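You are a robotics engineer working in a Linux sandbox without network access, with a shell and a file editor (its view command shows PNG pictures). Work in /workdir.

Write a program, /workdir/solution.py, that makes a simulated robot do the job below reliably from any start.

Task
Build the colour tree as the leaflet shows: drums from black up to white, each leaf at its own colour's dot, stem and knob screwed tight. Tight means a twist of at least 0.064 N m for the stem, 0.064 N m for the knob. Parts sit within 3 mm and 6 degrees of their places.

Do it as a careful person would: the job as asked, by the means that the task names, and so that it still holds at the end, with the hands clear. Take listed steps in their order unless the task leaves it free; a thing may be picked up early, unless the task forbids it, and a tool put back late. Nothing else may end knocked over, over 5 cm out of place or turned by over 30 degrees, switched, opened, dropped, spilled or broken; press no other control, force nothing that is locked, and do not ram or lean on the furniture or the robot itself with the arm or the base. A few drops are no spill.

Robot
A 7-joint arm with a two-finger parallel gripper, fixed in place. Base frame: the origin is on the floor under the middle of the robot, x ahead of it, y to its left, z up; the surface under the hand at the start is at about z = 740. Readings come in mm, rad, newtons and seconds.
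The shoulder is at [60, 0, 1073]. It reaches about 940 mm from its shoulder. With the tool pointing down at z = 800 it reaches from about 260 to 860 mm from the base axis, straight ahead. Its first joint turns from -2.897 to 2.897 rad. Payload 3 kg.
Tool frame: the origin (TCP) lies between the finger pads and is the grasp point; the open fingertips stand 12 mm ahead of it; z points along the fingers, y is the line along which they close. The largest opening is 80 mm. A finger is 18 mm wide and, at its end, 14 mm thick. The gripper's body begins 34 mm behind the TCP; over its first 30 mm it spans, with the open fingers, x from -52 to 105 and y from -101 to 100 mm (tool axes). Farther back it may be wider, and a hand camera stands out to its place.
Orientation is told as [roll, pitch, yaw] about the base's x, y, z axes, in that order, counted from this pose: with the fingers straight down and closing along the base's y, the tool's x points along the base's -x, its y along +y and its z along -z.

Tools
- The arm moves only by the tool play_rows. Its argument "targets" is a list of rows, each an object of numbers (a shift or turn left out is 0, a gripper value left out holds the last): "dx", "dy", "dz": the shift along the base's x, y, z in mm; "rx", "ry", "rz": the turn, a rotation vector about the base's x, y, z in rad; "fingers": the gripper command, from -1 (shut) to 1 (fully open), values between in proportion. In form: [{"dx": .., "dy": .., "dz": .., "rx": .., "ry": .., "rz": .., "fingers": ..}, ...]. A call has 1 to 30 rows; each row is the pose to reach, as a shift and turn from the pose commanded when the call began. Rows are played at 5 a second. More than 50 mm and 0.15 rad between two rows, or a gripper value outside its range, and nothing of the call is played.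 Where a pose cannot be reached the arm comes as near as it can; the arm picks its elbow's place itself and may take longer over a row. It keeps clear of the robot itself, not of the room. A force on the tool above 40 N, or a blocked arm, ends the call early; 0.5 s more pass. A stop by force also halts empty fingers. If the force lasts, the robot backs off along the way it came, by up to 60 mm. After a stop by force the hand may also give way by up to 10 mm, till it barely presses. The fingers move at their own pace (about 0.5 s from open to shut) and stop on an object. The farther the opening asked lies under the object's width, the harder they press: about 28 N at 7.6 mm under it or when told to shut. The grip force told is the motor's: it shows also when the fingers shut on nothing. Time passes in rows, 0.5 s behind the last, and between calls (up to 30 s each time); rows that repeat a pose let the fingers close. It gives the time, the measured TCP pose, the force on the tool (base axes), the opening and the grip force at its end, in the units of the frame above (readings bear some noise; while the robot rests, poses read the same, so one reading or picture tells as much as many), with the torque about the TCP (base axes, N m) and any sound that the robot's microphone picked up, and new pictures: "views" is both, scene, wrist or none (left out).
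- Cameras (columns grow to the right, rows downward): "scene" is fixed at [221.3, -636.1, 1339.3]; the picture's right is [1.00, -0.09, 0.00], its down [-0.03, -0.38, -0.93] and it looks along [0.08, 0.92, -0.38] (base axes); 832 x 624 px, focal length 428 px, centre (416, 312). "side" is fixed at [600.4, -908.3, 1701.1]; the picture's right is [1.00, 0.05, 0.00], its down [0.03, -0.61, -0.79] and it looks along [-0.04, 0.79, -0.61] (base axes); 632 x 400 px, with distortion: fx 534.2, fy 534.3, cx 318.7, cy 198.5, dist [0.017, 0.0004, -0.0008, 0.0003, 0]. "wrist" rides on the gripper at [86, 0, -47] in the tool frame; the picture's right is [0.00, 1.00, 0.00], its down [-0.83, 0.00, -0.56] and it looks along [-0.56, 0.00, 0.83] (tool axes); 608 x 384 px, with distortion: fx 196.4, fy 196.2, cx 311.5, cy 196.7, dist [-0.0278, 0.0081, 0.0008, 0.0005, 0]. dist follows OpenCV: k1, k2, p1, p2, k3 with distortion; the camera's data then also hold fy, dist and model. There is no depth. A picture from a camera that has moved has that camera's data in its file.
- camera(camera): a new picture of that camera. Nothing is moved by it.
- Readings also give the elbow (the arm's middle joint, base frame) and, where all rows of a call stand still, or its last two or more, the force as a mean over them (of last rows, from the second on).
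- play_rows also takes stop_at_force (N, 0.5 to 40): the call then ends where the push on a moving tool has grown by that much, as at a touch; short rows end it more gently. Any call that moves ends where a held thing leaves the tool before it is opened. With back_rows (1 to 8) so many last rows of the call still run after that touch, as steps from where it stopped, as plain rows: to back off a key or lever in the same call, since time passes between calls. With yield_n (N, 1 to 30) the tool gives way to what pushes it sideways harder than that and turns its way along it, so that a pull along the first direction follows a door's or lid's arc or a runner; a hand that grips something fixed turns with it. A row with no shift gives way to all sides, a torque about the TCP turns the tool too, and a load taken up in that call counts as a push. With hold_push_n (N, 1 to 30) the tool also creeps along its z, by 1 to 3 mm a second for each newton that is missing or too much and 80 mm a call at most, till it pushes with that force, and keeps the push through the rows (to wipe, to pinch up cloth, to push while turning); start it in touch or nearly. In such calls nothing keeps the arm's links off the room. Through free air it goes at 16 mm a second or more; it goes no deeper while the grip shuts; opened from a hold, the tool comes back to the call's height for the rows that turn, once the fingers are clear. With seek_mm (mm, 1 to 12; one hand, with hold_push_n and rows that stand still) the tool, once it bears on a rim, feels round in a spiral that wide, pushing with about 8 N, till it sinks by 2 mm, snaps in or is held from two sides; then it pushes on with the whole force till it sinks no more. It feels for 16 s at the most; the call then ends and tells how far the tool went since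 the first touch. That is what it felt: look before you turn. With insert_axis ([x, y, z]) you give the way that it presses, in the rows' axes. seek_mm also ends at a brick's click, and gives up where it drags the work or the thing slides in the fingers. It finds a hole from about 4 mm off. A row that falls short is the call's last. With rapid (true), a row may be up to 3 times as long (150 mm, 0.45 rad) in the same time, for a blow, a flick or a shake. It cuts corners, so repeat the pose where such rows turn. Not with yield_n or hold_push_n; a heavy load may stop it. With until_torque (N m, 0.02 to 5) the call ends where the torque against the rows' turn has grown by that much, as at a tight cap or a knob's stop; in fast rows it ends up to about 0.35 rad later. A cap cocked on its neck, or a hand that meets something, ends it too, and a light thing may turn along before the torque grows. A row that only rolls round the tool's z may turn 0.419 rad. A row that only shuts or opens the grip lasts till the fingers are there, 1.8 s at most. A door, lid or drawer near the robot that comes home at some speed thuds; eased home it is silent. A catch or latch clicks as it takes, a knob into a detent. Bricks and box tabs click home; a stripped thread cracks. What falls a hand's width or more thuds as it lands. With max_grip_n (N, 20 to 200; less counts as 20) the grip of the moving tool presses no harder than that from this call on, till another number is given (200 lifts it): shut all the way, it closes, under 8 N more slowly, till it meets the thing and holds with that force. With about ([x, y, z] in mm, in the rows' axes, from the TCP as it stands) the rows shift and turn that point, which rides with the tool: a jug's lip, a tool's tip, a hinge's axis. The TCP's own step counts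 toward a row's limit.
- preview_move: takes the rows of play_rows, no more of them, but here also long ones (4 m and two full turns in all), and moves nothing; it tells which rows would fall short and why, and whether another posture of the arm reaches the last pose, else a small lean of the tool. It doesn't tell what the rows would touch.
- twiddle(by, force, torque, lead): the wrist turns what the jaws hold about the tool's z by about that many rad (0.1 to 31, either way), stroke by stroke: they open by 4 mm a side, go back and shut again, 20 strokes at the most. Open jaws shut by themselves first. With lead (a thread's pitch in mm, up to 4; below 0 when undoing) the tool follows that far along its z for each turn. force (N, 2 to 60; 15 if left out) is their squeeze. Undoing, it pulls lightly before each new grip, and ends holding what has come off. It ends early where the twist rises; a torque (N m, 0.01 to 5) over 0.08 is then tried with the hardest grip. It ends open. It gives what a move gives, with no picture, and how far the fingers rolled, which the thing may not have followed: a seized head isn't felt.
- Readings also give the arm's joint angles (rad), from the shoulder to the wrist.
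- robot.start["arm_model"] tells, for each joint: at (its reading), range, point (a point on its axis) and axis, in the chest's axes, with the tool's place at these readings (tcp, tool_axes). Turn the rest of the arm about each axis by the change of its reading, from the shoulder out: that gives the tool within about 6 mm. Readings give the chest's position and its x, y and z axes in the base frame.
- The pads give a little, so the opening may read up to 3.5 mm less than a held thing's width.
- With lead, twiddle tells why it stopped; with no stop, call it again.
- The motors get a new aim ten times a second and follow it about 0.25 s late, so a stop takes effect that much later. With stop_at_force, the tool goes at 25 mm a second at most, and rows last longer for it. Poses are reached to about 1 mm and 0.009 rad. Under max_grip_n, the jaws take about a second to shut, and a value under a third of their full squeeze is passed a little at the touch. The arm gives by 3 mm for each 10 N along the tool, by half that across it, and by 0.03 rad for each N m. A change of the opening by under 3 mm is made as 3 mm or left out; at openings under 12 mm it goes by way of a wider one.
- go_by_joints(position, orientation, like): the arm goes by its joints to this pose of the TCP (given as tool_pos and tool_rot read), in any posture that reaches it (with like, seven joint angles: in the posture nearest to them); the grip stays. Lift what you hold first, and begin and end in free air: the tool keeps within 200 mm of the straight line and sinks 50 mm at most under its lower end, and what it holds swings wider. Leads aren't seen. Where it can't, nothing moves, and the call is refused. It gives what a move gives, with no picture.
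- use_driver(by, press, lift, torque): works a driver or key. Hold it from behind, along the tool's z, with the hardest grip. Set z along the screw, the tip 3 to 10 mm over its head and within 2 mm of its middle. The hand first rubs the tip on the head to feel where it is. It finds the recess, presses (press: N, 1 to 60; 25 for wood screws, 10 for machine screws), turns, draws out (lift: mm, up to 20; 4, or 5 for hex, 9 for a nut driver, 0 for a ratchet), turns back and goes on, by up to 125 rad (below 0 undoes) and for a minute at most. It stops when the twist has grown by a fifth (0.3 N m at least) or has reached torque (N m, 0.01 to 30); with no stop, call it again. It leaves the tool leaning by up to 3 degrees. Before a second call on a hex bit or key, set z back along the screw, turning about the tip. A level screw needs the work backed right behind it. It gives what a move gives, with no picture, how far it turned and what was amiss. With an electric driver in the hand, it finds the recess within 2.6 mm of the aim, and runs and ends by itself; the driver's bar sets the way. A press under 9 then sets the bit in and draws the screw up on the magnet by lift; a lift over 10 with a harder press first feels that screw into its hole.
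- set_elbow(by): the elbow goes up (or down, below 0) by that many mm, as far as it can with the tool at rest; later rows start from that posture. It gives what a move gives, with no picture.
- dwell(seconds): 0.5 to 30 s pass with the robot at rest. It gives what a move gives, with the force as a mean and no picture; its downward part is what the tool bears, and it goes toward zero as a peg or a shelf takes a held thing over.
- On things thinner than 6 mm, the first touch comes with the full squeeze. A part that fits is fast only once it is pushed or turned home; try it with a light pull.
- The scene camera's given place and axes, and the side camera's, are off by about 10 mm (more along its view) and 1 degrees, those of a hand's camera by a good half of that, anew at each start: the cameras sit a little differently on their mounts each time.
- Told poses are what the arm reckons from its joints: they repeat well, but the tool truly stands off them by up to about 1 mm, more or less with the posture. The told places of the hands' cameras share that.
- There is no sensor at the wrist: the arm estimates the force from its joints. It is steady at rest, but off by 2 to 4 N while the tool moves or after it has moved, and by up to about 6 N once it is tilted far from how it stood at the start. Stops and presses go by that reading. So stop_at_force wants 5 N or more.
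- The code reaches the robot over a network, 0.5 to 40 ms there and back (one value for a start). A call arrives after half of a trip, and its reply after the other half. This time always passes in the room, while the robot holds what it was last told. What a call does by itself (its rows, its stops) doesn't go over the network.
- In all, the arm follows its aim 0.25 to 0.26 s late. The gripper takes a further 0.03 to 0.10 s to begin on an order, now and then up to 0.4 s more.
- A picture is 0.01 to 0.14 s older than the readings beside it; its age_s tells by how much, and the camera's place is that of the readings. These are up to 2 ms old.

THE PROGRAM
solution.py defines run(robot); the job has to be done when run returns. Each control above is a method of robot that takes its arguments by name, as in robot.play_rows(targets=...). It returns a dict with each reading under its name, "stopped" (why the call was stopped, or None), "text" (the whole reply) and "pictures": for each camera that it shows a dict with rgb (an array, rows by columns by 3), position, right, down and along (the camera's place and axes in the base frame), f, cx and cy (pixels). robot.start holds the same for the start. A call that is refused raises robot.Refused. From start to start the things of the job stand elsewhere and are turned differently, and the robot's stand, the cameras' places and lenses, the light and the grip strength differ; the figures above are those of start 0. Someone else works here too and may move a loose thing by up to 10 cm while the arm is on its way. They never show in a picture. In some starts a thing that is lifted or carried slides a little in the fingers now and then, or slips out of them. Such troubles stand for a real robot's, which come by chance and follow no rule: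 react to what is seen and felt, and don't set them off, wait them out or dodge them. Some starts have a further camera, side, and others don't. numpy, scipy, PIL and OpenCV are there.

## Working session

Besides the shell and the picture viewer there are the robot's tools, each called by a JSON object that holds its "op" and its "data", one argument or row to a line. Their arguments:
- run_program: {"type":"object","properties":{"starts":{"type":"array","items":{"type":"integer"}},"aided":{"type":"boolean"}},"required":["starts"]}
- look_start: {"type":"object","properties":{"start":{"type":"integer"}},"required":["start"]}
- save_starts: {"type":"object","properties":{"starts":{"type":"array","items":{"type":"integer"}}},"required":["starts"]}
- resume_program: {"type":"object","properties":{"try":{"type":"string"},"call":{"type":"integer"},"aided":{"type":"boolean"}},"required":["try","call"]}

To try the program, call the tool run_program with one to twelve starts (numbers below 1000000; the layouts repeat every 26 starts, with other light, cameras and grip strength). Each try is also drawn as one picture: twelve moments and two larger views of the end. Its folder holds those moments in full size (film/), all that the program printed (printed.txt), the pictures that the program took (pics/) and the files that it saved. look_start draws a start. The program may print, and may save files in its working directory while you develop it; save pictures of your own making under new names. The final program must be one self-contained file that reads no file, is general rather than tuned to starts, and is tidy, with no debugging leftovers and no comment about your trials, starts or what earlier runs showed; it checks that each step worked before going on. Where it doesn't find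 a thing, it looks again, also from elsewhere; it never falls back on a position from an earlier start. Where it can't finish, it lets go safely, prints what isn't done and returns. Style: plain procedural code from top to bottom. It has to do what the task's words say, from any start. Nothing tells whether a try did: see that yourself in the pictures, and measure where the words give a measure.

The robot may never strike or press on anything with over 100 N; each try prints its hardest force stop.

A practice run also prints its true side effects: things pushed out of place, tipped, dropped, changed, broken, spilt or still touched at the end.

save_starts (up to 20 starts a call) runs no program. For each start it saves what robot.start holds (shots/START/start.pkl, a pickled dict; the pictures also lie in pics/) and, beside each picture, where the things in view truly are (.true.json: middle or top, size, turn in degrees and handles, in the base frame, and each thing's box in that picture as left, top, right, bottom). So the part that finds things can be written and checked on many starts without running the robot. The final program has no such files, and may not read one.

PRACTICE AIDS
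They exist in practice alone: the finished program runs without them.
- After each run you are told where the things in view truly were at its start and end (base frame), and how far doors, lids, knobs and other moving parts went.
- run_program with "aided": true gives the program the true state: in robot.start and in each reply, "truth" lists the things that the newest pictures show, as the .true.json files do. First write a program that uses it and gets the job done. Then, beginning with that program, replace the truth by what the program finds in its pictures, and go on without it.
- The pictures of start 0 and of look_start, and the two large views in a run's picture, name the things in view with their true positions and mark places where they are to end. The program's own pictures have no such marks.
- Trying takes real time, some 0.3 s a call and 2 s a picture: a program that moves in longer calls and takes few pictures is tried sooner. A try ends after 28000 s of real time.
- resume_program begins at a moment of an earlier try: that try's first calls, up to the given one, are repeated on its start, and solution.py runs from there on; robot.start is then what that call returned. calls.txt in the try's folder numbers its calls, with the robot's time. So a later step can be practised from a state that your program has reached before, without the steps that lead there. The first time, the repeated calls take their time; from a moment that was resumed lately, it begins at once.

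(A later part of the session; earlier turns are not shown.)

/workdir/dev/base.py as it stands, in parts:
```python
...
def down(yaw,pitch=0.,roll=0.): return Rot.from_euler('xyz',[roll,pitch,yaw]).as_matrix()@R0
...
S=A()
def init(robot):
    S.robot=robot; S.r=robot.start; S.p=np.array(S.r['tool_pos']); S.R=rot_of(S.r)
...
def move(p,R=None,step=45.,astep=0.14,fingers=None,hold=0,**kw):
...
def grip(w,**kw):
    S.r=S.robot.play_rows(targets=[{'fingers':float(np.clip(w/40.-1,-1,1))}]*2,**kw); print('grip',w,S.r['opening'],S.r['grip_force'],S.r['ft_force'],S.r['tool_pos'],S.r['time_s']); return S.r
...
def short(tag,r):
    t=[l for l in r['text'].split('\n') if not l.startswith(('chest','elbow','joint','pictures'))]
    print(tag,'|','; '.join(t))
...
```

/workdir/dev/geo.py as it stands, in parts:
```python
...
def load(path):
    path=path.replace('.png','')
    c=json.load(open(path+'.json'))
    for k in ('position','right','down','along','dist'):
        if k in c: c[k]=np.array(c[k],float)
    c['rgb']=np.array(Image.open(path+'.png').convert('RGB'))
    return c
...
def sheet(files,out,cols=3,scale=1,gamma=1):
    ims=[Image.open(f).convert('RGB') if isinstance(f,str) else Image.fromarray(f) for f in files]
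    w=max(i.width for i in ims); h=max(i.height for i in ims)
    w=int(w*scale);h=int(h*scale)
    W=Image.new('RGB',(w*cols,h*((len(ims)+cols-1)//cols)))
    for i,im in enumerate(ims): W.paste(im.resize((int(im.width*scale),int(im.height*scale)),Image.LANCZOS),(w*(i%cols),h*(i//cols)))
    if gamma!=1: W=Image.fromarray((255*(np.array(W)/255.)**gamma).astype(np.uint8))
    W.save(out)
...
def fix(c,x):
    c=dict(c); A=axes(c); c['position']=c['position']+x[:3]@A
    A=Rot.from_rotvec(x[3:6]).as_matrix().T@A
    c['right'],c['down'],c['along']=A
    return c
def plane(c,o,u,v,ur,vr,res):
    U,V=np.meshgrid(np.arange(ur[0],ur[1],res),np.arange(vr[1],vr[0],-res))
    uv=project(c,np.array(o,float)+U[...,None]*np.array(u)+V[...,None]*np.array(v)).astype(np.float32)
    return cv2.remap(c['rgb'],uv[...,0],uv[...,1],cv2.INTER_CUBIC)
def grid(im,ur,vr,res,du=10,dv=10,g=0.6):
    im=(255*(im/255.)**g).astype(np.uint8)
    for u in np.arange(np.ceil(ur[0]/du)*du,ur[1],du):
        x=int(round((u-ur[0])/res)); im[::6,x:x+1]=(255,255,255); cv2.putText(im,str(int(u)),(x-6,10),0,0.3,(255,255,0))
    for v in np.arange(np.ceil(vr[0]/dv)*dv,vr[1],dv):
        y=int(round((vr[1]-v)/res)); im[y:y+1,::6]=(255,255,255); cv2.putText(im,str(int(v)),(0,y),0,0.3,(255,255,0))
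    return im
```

View /workdir/v/a.png

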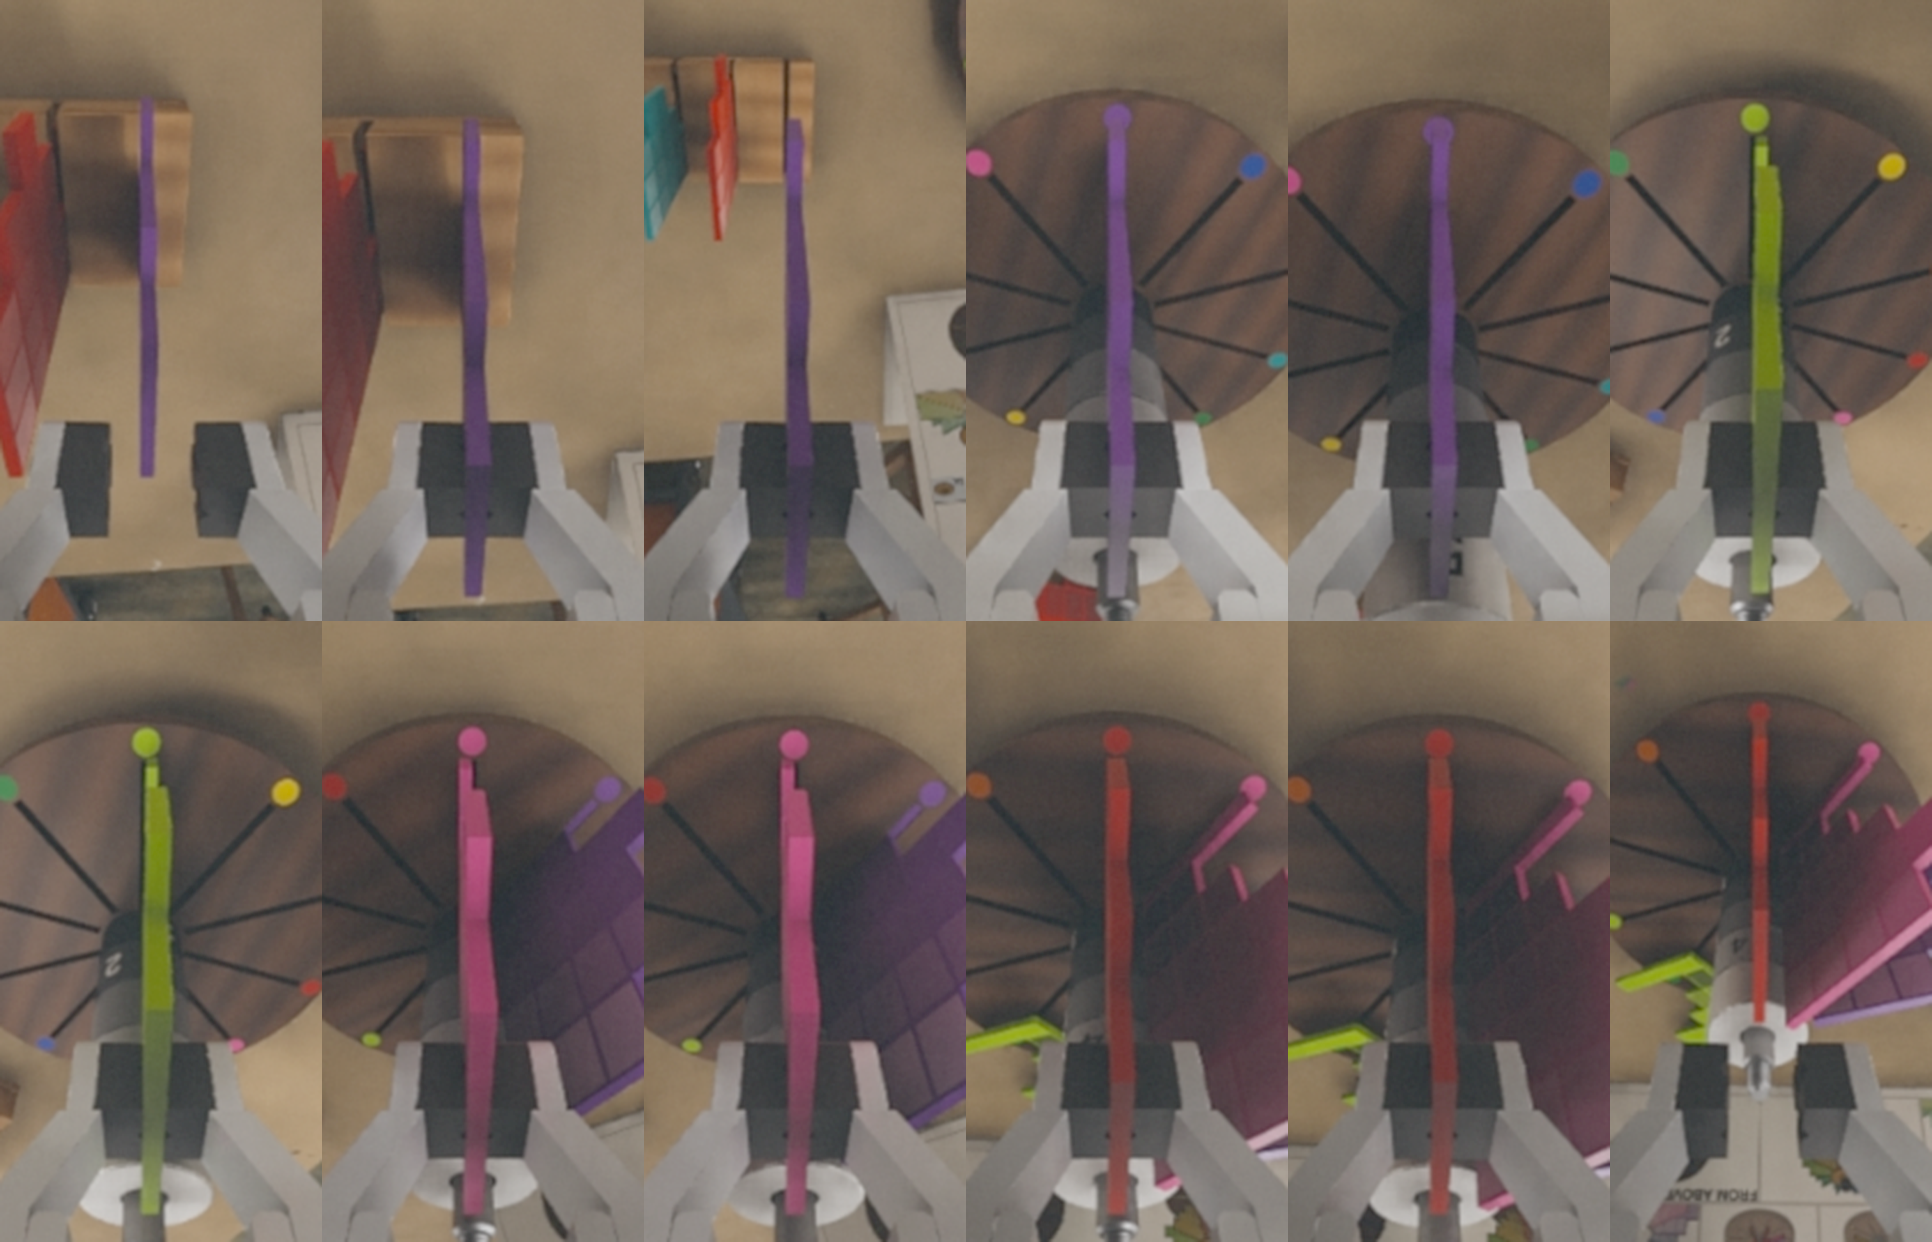

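View /workdir/v/b.png

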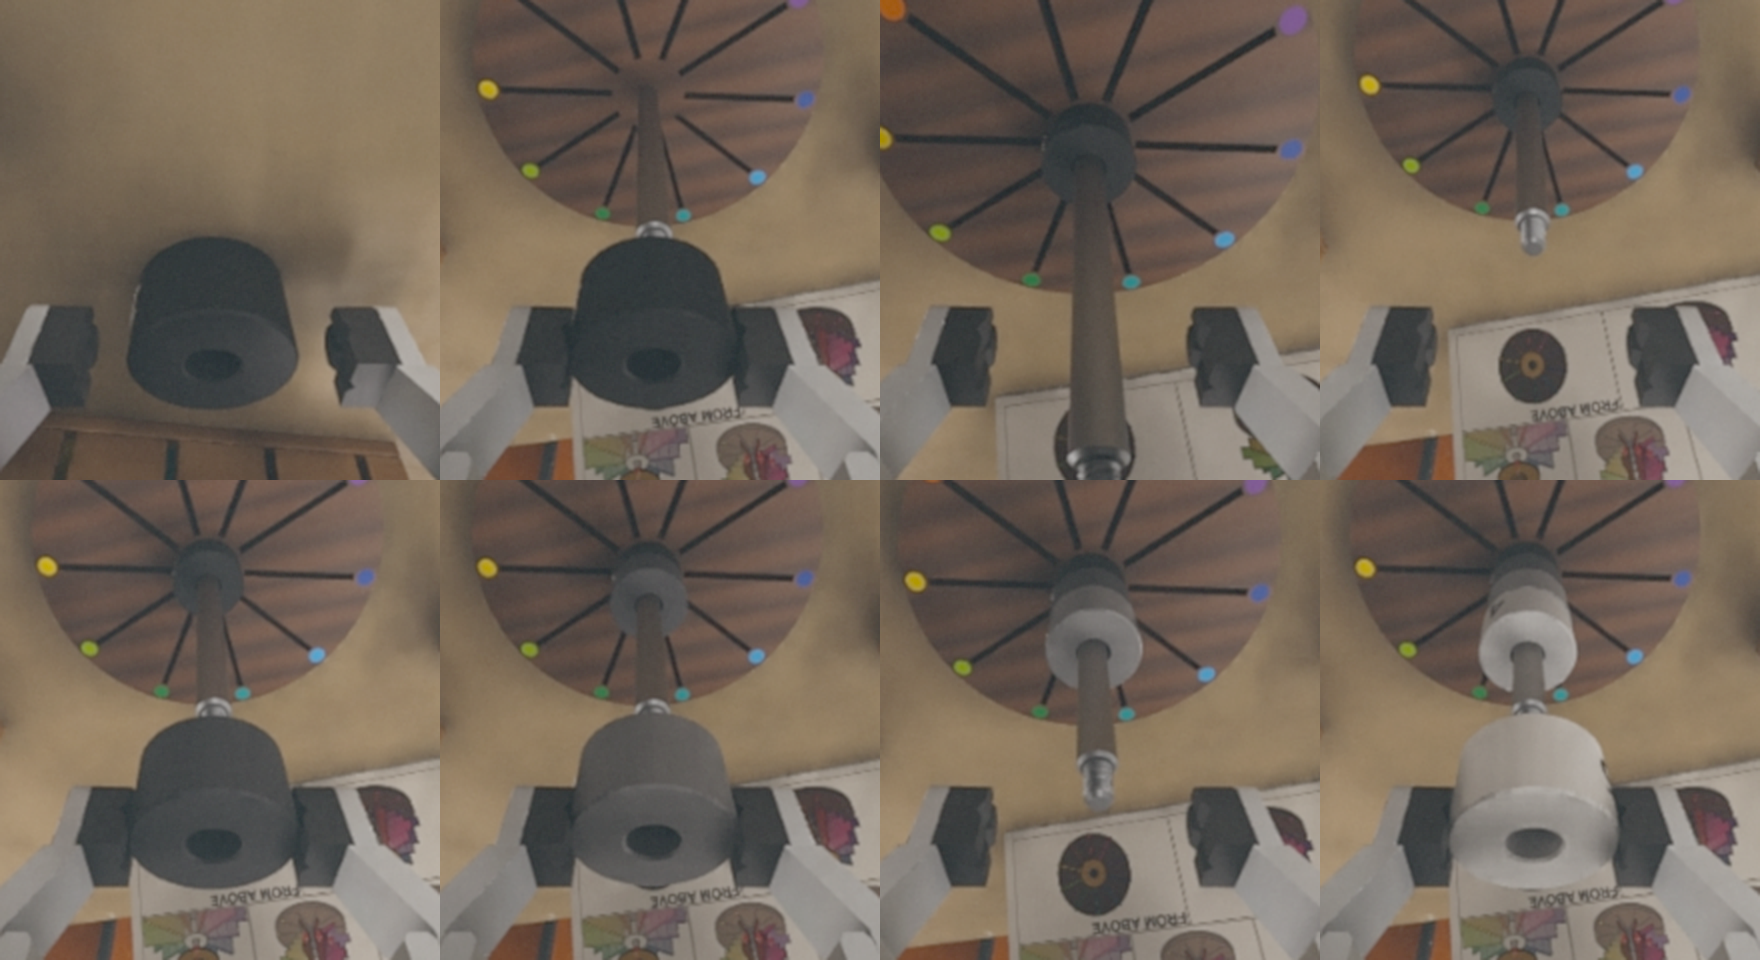

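```bash
cd /workdir; awk '$2>203 && $2<212' runs/007_start0/calls.txt; cat > dev/e5.py <<'EOF'
def run(robot):
    init(robot)
    for z in (750,874,1020):
        for x in (830,840,850,855,860,865,870):
            d=np.array([x,0,z])-S.p; w=Rot.from_matrix(down(0.5)@S.R.T).as_rotvec()
            r=robot.preview_move(targets=[dict(zip(('dx','dy','dz','rx','ry','rz'),map(float,np.r_[d,w])))])
            print(z,x,r['text'][:200].replace('\n','; '))
    print({k:v for k,v in r.items() if k!='text'})
    T={t['name']:t for t in robot.start['truth']}
    # show leaves to the scene camera
    for n in ['lime','orange','light blue']:
        t=T[n+' colour leaf']; y=np.radians(t['yaw']); u=np.array([np.cos(y),np.sin(y)])
        p=np.array(t['centre'][:2])+u*(34-t['size'][0]/2); R=down(y+np.pi)
        move([*S.p[:2],1000]); move([*p,1000],R,fingers=-0.55); move([*p,874],R,hold=2); grip(0)
        move([*p,910],R,step=10); move([*p,1050],R)
        move([450,-100,1150],down(0)); move([260,-430,1340],down(-0.09),views='both',hold=2)
        if n=='lime': move([260,-430,1340],down(-1.2),views='both',hold=2)
        move([450,-100,1150],down(0)); move([*p,1050],R); move([*p,900],R,hold=1)
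        short('back',move([*p,872],R,step=2,stop_at_force=5)); grip(14); move([*p,1000],R)
    # drag the right rack by its red leaf
    t=T['red colour leaf']; y=np.radians(t['yaw']); u=np.array([np.cos(y),np.sin(y)]); ax=np.array([u[1],-u[0]])
    p=np.array(t['centre'][:2])+u*(34-t['size'][0]/2); R=down(y+np.pi)
    move([*p,1000],R,fingers=-0.55); move([*p,866],R,hold=2); grip(0)
    for d in (10,30,60):
        r=move([*(p+ax*d),866],R,step=4,hold=3,views='wrist'); print(r['mean force'],[(t['name'],t['centre'],t['yaw'],t['tilt']) for t in r['truth'] if t['centre'][0]>650 and 'leaf' in t['name']])
    r=move(S.p,down(y+np.pi-0.3),astep=0.03,hold=3,views='both'); print(r['mean force'],[(t['name'],t['centre'],t['yaw'],t['tilt']) for t in r['truth'] if t['centre'][0]>650 and 'leaf' in t['name']])
    grip(14); r=move(S.p+[0,0,100],views='both',hold=2); print(r['mean force'],[(t['name'],t['centre'],t['yaw'],t['tilt']) for t in r['truth'] if t['centre'][0]>650 and 'leaf' in t['name']])
EOF
cat dev/base.py dev/vis0.py dev/e5.py > solution.py
```

```text
63 204.4 s play_rows
64 205.4 s play_rows
65 207.3 s play_rows
66 208.9 s play_rows
67 210.0 s play_rows
68 211.2 s play_rows
```

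{"op": "run_program", "data": {
  "starts": [0],
  "aided": true
}}

```text
start 0: the program ran to its end; ended at 107 s after 73 calls; force stops 0; side effects: none; picture: runs/008_start0/film.png
truly, at the start (base frame, mm): red colour leaf middle [773.0, 121.0, 813.0], turned -143.0 degrees; orange colour leaf middle [426.0, 558.0, 813.0], turned -152.0 degrees; yellow colour leaf middle [819.0, 60.0, 813.0], turned -143.0 degrees; lime colour leaf middle [480.0, 458.0, 813.0], turned -152.0 degrees; green colour leaf middle [408.0, 592.0, 813.0], turned -152.0 degrees; teal colour leaf middle [803.0, 95.0, 813.0], turned -143.0 degrees; light blue colour leaf middle [462.0, 491.0, 813.0], turned -152.0 degrees; dark blue colour leaf middle [842.0, 30.0, 813.0], turned -143.0 degrees; purple colour leaf middle [750.0, 151.0, 813.0], turned -143.0 degrees; pink colour leaf middle [444.0, 525.0, 813.0], turned -152.0 degrees; black drum middle [708.0, 22.0, 752.0], turned 30.0 degrees; dark grey drum middle [358.0, 266.0, 752.0], turned 98.0 degrees; mid grey drum middle [198.0, 544.0, 752.0], turned 73.0 degrees; pale grey drum middle [604.0, 108.0, 752.0], turned -38.0 degrees; white drum middle [214.0, 369.0, 752.0], turned -86.0 degrees; crown disc middle [930.0, -105.0, 747.0], turned 153.0 degrees
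truly, at the end (base frame, mm): red colour leaf middle [736.0, 171.0, 813.0], turned -159.0 degrees; orange colour leaf middle [426.0, 558.0, 813.0], turned -152.0 degrees; yellow colour leaf middle [765.0, 101.0, 813.0], turned -159.0 degrees; lime colour leaf middle [480.0, 458.0, 813.0], turned -152.0 degrees; green colour leaf middle [408.0, 592.0, 813.0], turned -152.0 degrees; teal colour leaf middle [758.0, 139.0, 813.0], turned -159.0 degrees; light blue colour leaf middle [462.0, 490.0, 813.0], turned -152.0 degrees; dark blue colour leaf middle [780.0, 66.0, 813.0], turned -159.0 degrees; purple colour leaf middle [722.0, 206.0, 813.0], turned -159.0 degrees; pink colour leaf middle [444.0, 525.0, 813.0], turned -152.0 degrees; black drum middle [708.0, 22.0, 752.0], turned 30.0 degrees; dark grey drum middle [358.0, 266.0, 752.0], turned 98.0 degrees; mid grey drum middle [198.0, 544.0, 752.0], turned 73.0 degrees; pale grey drum middle [604.0, 108.0, 752.0], turned -38.0 degrees; white drum middle [214.0, 369.0, 752.0], turned -86.0 degrees; crown disc middle [930.0, -105.0, 747.0], turned 153.0 degrees
 0.1] [-0.004  0.002  0.003] F [-0.7, -1.0, -1.6] [-0.17, -0.2, -0.03] op 3.8 28.0 q [0.201, 0.789, -0.021, 1.424, 0.016, 0.932, -0.471] None t 96.3
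[-0.74, -0.99, -1.62] [('red colour leaf', [768.0, 128.0, 813.0], -143.0, 0), ('yellow colour leaf', [813.0, 67.0, 813.0], -143.0, 1), ('teal colour leaf', [798.0, 102.0, 813.0], -143.0, 0), ('dark blue colour leaf', [837.0, 36.0, 813.0], -143.0, 0), ('purple colour leaf', [745.0, 157.0, 813.0], -143.0, 0)]
move [761.7 150.1 866. ] err [ 1.  -0.9 -0.1] [-0.001  0.002  0.003] F [1.3, -1.1, 0.2] [-0.05, -0.09, -0.01] op 3.8 27.6 q [0.248, 0.761, -0.049, 1.475, 0.042, 0.909, -0.463] None t 98.5
[1.26, -1.16, 0.17] [('red colour leaf', [756.0, 144.0, 813.0], -143.0, 0), ('yellow colour leaf', [803.0, 83.0, 813.0], -143.0, 0), ('teal colour leaf', [786.0, 118.0, 813.0], -143.0, 0), ('dark blue colour leaf', [826.0, 52.0, 813.0], -143.0, 0), ('purple colour leaf', [734.0, 173.0, 813.0], -143.0, 0)]
move [743.7 174.  866. ] err [0.8 0.1 0.2] [-0.001  0.002  0.003] F [0.7, -0.6, -1.1] [-0.03, -0.23, -0.04] op 3.8 28.0 q [0.284, 0.723, -0.044, 1.543, 0.035, 0.878, -0.419] None t 101.2
[0.63, -0.63, -1.04] [('red colour leaf', [738.0, 169.0, 813.0], -143.0, 0), ('yellow colour leaf', [784.0, 108.0, 813.0], -143.0, 1), ('teal colour leaf', [768.0, 143.0, 813.0], -143.0, 0), ('dark blue colour leaf', [808.0, 77.0, 813.0], -143.0, 0), ('purple colour leaf', [716.0, 198.0, 813.0], -143.0, 0)]
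move [743.7 174.  866. ] err [0.3 0.6 0.1] [-0.003  0.001  0.005] F [-0.1, 1.9, 0.2] [-0.03, 0.13, 0.08] op 3.8 28.1 q [0.328, 0.724, -0.094, 1.545, 0.08, 0.88, -0.147] None t 104.4
[-0.17, 1.83, 0.25] [('red colour leaf', [736.0, 171.0, 813.0], -159.0, 0), ('yellow colour leaf', [765.0, 101.0, 813.0], -159.0, 0), ('teal colour leaf', [758.0, 139.0, 813.0], -159.0, 0), ('dark blue colour leaf', [780.0, 66.0, 813.0], -159.0, 0), ('purple colour leaf', [722.0, 206.0, 813.0], -159.0, 0)]
grip 14 13.7 0.1 [0.3, 2.0, -1.3] [743.9, 174.4, 866.1] 105.5
move [743.7 174.  966. ] err [ 0.2  0.4 -0.2] [-0.003  0.001  0.005] F [-0.8, -1.2, -1.3] [0.13, 0.01, -0.07] op 13.7 0.1 q [0.328, 0.588, -0.099, 1.501, 0.061, 1.058, -0.136] None t 107.1
[-0.86, -1.22, -1.19] [('red colour leaf', [736.0, 171.0, 813.0], -159.0, 0), ('yellow colour leaf', [765.0, 101.0, 813.0], -159.0, 0), ('teal colour leaf', [758.0, 139.0, 813.0], -159.0, 0), ('dark blue colour leaf', [780.0, 66.0, 813.0], -159.0, 0), ('purple colour leaf', [722.0, 206.0, 813.0], -159.0, 0)]
```

```bash
cd /workdir; grep -v '^move.*None t' runs/008*/printed.txt | cut -c1-430; tail -12 runs/008*/printed.txt | grep ^move; ls runs/008*/pics/*.png | xargs -n1 basename | tr '\n' ' '
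```

```text
750 830 every row is in reach
750 840 every row is in reach
750 850 every row is in reach
750 855 every row is in reach
750 860 every row is in reach
750 865 would fall short: row 1 (row 1: the arm is stretched; short by 8.0 mm and 0.0 rad; no clear posture reaches the last pose from here; it does with the tool turned by [0.244, -0.454, 0.0] rad about the 
750 870 would fall short: row 1 (row 1: the arm is stretched; short by 14.0 mm and 0.017 rad; no clear posture reaches the last pose from here; it does with the tool turned by [0.244, -0.454, 0.0] rad about t
874 830 every row is in reach
874 840 every row is in reach
874 850 every row is in reach
874 855 every row is in reach
874 860 every row is in reach
874 865 every row is in reach
874 870 every row is in reach
1020 830 every row is in reach
1020 840 every row is in reach
1020 850 every row is in reach
1020 855 would fall short: row 1 (row 1: the arm is stretched; short by 5.0 mm and 0.0 rad; no clear posture reaches the last pose from here; it does with the tool turned by [0.244, -0.454, 0.0] rad about the 
1020 860 would fall short: row 1 (row 1: the arm is stretched; short by 11.0 mm and 0.017 rad; no clear posture reaches the last pose from here; it does with the tool turned by [0.244, -0.454, 0.0] rad about t
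1020 865 would fall short: row 1 (row 1: the arm is stretched; short by 16.0 mm and 0.017 rad; no clear posture reaches the last pose from here; it does with the tool turned by [0.244, -0.454, 0.0] rad about t
1020 870 would fall short: row 1 (row 1: the arm is stretched; short by 22.0 mm and 0.017 rad; no clear posture reaches the last pose from here; it does with the tool turned by [0.244, -0.454, 0.0] rad about t
{'stopped': None, 'would fall short': 'row 1 (row 1: the arm is stretched; short by 22.0 mm and 0.017 rad; no clear posture reaches the last pose from here; it does with the tool turned by [0.244, -0.454, 0.0] rad about the base axes)', 'truth': [{'name': 'red colour leaf', 'centre': [773.0, 121.0, 813.0], 'size': [85.0, 4.0, 133.0], 'yaw': -143.0, 'tilt': 0, 'foot_top_z': [746.0, 879.0]}, {'name': 'orange colour leaf', 'centr
grip 0 3.4 27.8 [-1.2, 0.2, -2.6] [487.3, 461.5, 874.5] 6.0
move [487.5 462.  872. ] err [0.6 0.  2.3] [0.001 0.003 0.001] F [-0.8, 0.1, -2.0] [0.14, 0.06, 0.04] op 3.4 27.6 q [0.752, 0.499, 0.075, 1.909, -0.051, 0.735, 0.365] stopped in row 14: the force on the tool changed by as much as was asked; the commanded pose now lies on the row's line, as far along as the tool got t 31.2
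back | time_s: 31.2; tool_pos: [488.1, 462.0, 874.3]; tool_rot: [0.002, 0.002, 0.49]; ft_force: [-0.8, 0.1, -2.0]; wrist_torque: [0.14, 0.06, 0.04]; opening: 3.4; grip_force: 27.6; stopped in row 14: the force on the tool changed by as much as was asked; the commanded pose now lies on the row's line, as far along as the tool got
grip 14 14.4 0.0 [-0.6, 0.2, -2.4] [488.1, 462.0, 874.2] 32.8
grip 0 3.4 28.4 [-1.6, -0.3, -0.6] [433.2, 562.0, 874.1] 38.5
move [433.5 562.  872. ] err [-0.5  0.3  6.5] [-0.001 -0.003 -0.004] F [-1.5, -0.5, -2.5] [0.0, -0.04, 0.09] op 3.4 27.9 q [0.873, 0.613, 0.127, 1.707, -0.103, 0.827, 0.562] stopped in row 13: the force on the tool changed by as much as was asked; the commanded pose now lies on the row's line, as far along as the tool got t 60.1
back | time_s: 60.1; tool_pos: [433.0, 562.3, 878.5]; tool_rot: [-0.002, -0.002, 0.485]; ft_force: [-1.5, -0.5, -2.5]; wrist_torque: [0.0, -0.04, 0.09]; opening: 3.4; grip_force: 27.9; stopped in row 13: the force on the tool changed by as much as was asked; the commanded pose now lies on the row's line, as far along as the tool got
grip 14 14.4 0.0 [-1.4, -0.5, -2.6] [433.0, 562.3, 878.5] 61.0
grip 0 3.4 28.1 [-1.8, 0.3, -0.8] [469.7, 494.9, 873.8] 66.5
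move [469.5 495.  872. ] err [-0.4 -0.1  1.8] [-0.001 -0.003  0.   ] F [-0.1, 1.8, -1.2] [-0.19, 0.0, 0.12] op 3.4 27.6 q [0.777, 0.532, 0.112, 1.857, -0.086, 0.754, 0.447] stopped in row 14: the force on the tool changed by as much as was asked; the commanded pose now lies on the row's line, as far along as the tool got t 86.8
back | time_s: 86.8; tool_pos: [469.1, 494.9, 873.8]; tool_rot: [-0.002, -0.002, 0.489]; ft_force: [-0.1, 1.8, -1.2]; wrist_torque: [-0.19, 0.0, 0.12]; opening: 3.4; grip_force: 27.6; stopped in row 14: the force on the tool changed by as much as was asked; the commanded pose now lies on the row's line, as far along as the tool got
grip 14 13.7 0.0 [-0.1, 1.7, -1.5] [469.1, 494.9, 873.8] 88.0
grip 0 3.4 28.0 [-1.2, 1.3, -2.1] [780.1, 125.9, 865.9] 94.5
[-0.74, -0.99, -1.62] [('red colour leaf', [768.0, 128.0, 813.0], -143.0, 0), ('yellow colour leaf', [813.0, 67.0, 813.0], -143.0, 1), ('teal colour leaf', [798.0, 102.0, 813.0], -143.0, 0), ('dark blue colour leaf', [837.0, 36.0, 813.0], -143.0, 0), ('purple colour leaf', [745.0, 157.0, 813.0], -143.0, 0)]
[1.26, -1.16, 0.17] [('red colour leaf', [756.0, 144.0, 813.0], -143.0, 0), ('yellow colour leaf', [803.0, 83.0, 813.0], -143.0, 0), ('teal colour leaf', [786.0, 118.0, 813.0], -143.0, 0), ('dark blue colour leaf', [826.0, 52.0, 813.0], -143.0, 0), ('purple colour leaf', [734.0, 173.0, 813.0], -143.0, 0)]
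[0.63, -0.63, -1.04] [('red colour leaf', [738.0, 169.0, 813.0], -143.0, 0), ('yellow colour leaf', [784.0, 108.0, 813.0], -143.0, 1), ('teal colour leaf', [768.0, 143.0, 813.0], -143.0, 0), ('dark blue colour leaf', [808.0, 77.0, 813.0], -143.0, 0), ('purple colour leaf', [716.0, 198.0, 813.0], -143.0, 0)]
[-0.17, 1.83, 0.25] [('red colour leaf', [736.0, 171.0, 813.0], -159.0, 0), ('yellow colour leaf', [765.0, 101.0, 813.0], -159.0, 0), ('teal colour leaf', [758.0, 139.0, 813.0], -159.0, 0), ('dark blue colour leaf', [780.0, 66.0, 813.0], -159.0, 0), ('purple colour leaf', [722.0, 206.0, 813.0], -159.0, 0)]
grip 14 13.7 0.1 [0.3, 2.0, -1.3] [743.9, 174.4, 866.1] 105.5
[-0.86, -1.22, -1.19] [('red colour leaf', [736.0, 171.0, 813.0], -159.0, 0), ('yellow colour leaf', [765.0, 101.0, 813.0], -159.0, 0), ('teal colour leaf', [758.0, 139.0, 813.0], -159.0, 0), ('dark blue colour leaf', [780.0, 66.0, 813.0], -159.0, 0), ('purple colour leaf', [722.0, 206.0, 813.0], -159.0, 0)]
move [773.8 134.1 866. ] err [ 0.6 -0.9  0.1] [-0.004  0.002  0.003] F [-0.7, -1.0, -1.6] [-0.17, -0.2, -0.03] op 3.8 28.0 q [0.201, 0.789, -0.021, 1.424, 0.016, 0.932, -0.471] None t 96.3
move [761.7 150.1 866. ] err [ 1.  -0.9 -0.1] [-0.001  0.002  0.003] F [1.3, -1.1, 0.2] [-0.05, -0.09, -0.01] op 3.8 27.6 q [0.248, 0.761, -0.049, 1.475, 0.042, 0.909, -0.463] None t 98.5
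move [743.7 174.  866. ] err [0.8 0.1 0.2] [-0.001  0.002  0.003] F [0.7, -0.6, -1.1] [-0.03, -0.23, -0.04] op 3.8 28.0 q [0.284, 0.723, -0.044, 1.543, 0.035, 0.878, -0.419] None t 101.2
move [743.7 174.  866. ] err [0.3 0.6 0.1] [-0.003  0.001  0.005] F [-0.1, 1.9, 0.2] [-0.03, 0.13, 0.08] op 3.8 28.1 q [0.328, 0.724, -0.094, 1.545, 0.08, 0.88, -0.147] None t 104.4
move [743.7 174.  966. ] err [ 0.2  0.4 -0.2] [-0.003  0.001  0.005] F [-0.8, -1.2, -1.3] [0.13, 0.01, -0.07] op 13.7 0.1 q [0.328, 0.588, -0.099, 1.501, 0.061, 1.058, -0.136] None t 107.1
000_scene.png 000_side.png 000_wrist.png 031_scene.png 031_wrist.png 032_scene.png 032_wrist.png 050_scene.png 050_wrist.png 068_scene.png 068_wrist.png 081_wrist.png 082_wrist.png 084_wrist.png 085_scene.png 085_wrist.png 087_scene.png 087_wrist.png 
```

```bash
cd /workdir; python3 -c "
import sys; sys.path.insert(0,'dev')
from geo import *
ims=[]
for n in (31,50,68):
    c=load(f'runs/008_start0/pics/{n:03d}_scene')
    u=np.array([-np.cos(-0.09),-np.sin(-0.09),0])
    ims.append(grid(plane(c,[260,-430,1340],u,[0,0,1],(-60,80),(-150,50),0.22),(-60,80),(-150,50),0.22))
sheet(ims,'v/a.png',3)
"
```

```text
(no output)
```

View /workdir/v/a.png

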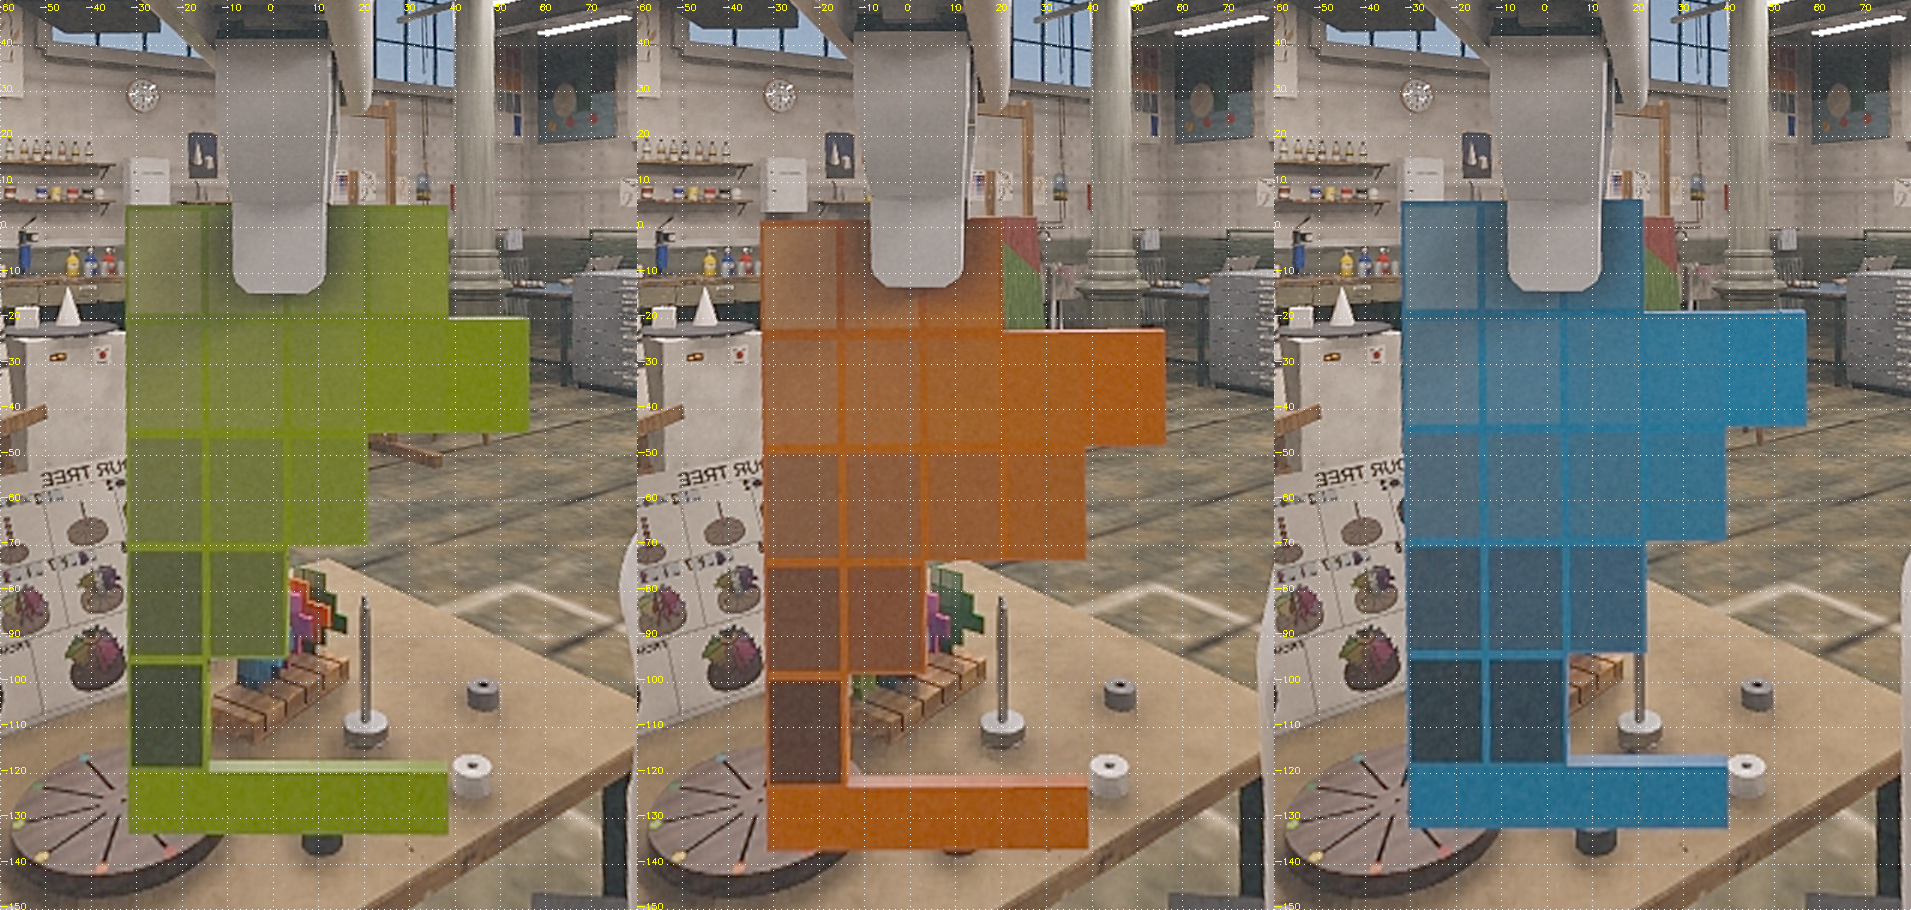

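```bash
cd /workdir; mkdir -p src; cat > dev/m3.py <<'EOF'
import sys; sys.path.insert(0,'dev')
from geo import *
x=np.load('dev/cal_s0.npy')
def L(n,r='005'): return fix(load(f'runs/{r}_start0/pics/{n:03d}_wrist'),x)
# slot profile
for c in (L(8,'004'),L(10,'004'),L(17)):
    for k in (4,5,6,7,8):
        a=0.1605+np.radians(36*k); u=np.array([np.cos(a),np.sin(a),0]); v=np.array([-u[1],u[0],0])
        im=plane(c,[558.2,274.5,763.1],u,v,(10,110),(-8,8.01),0.1).astype(float); im=((im/255)**2.2).mean(2)
        U=np.arange(10,110,0.1); V=np.arange(8.01,-8,-0.1)
        pr=im[:,250:700].mean(1); lo=pr.min(); hi=np.r_[pr[20:35],pr[-35:-20]].mean(); w=np.clip((hi-pr)/(hi-lo),0,1)[35:-35]
        al=im[72:88].mean(0); d=np.gradient(cv2.GaussianBlur(al[None],(0,0),3)[0])
        print(k,'width',round(w.sum()*0.1,2),'ends',round(U[np.argmin(d[:200])],1),round(U[700+np.argmax(d[700:880])],1),round(U[880+np.argmin(d[880:])],1))
c=load('runs/008_start0/pics/032_scene')
Image.fromarray(c['rgb'][60:420,330:620]).resize((870,1080),Image.LANCZOS).save('v/a.png')
c=fix(load('runs/007_start0/pics/082_wrist'),x)
for s in range(0,26,3):
    c=load(f'shots/{s}/pics/000_wrist'); print(s,np.median(c['rgb'].reshape(-1,3),0),np.percentile(c['rgb'],[0.1,1,99,99.9]))
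EOF
python3 dev/m3.py
```

```text
4 width 4.57 ends 21.8 93.0 103.1
5 width 4.69 ends 21.9 92.7 102.9
6 width 4.53 ends 22.0 92.8 102.9
7 width 4.66 ends 22.1 92.8 103.0
8 width 4.86 ends 22.1 93.0 103.2
4 width 4.63 ends 22.0 93.1 103.3
5 width 4.71 ends 21.9 92.8 103.1
6 width 4.61 ends 21.8 92.7 103.0
7 width 4.57 ends 22.0 92.8 103.0
8 width 4.74 ends 22.1 92.9 103.3
4 width 4.55 ends 22.0 93.1 103.2
5 width 4.65 ends 22.0 93.0 103.0
6 width 4.55 ends 22.0 92.8 103.0
7 width 4.68 ends 22.2 92.9 103.0
8 width 4.83 ends 22.2 92.8 103.0
0 [72. 61. 45.] [ 10.  16. 145. 165.]
3 [80. 63. 48.] [ 15.  20. 154. 175.]
6 [96. 78. 55.] [ 12.  20. 166. 207.]
9 [85. 65. 47.] [ 14.  22. 186. 201.]
12 [67. 50. 34.] [  1.   9. 120. 152.]
15 [112.  93.  66.] [ 12.  22. 183. 203.]
18 [74. 58. 42.] [  6.  18. 166. 191.]
21 [100.  68.  45.] [  5.  17. 205. 215.]
24 [53. 45. 35.] [  5.  17. 147. 155.]
```

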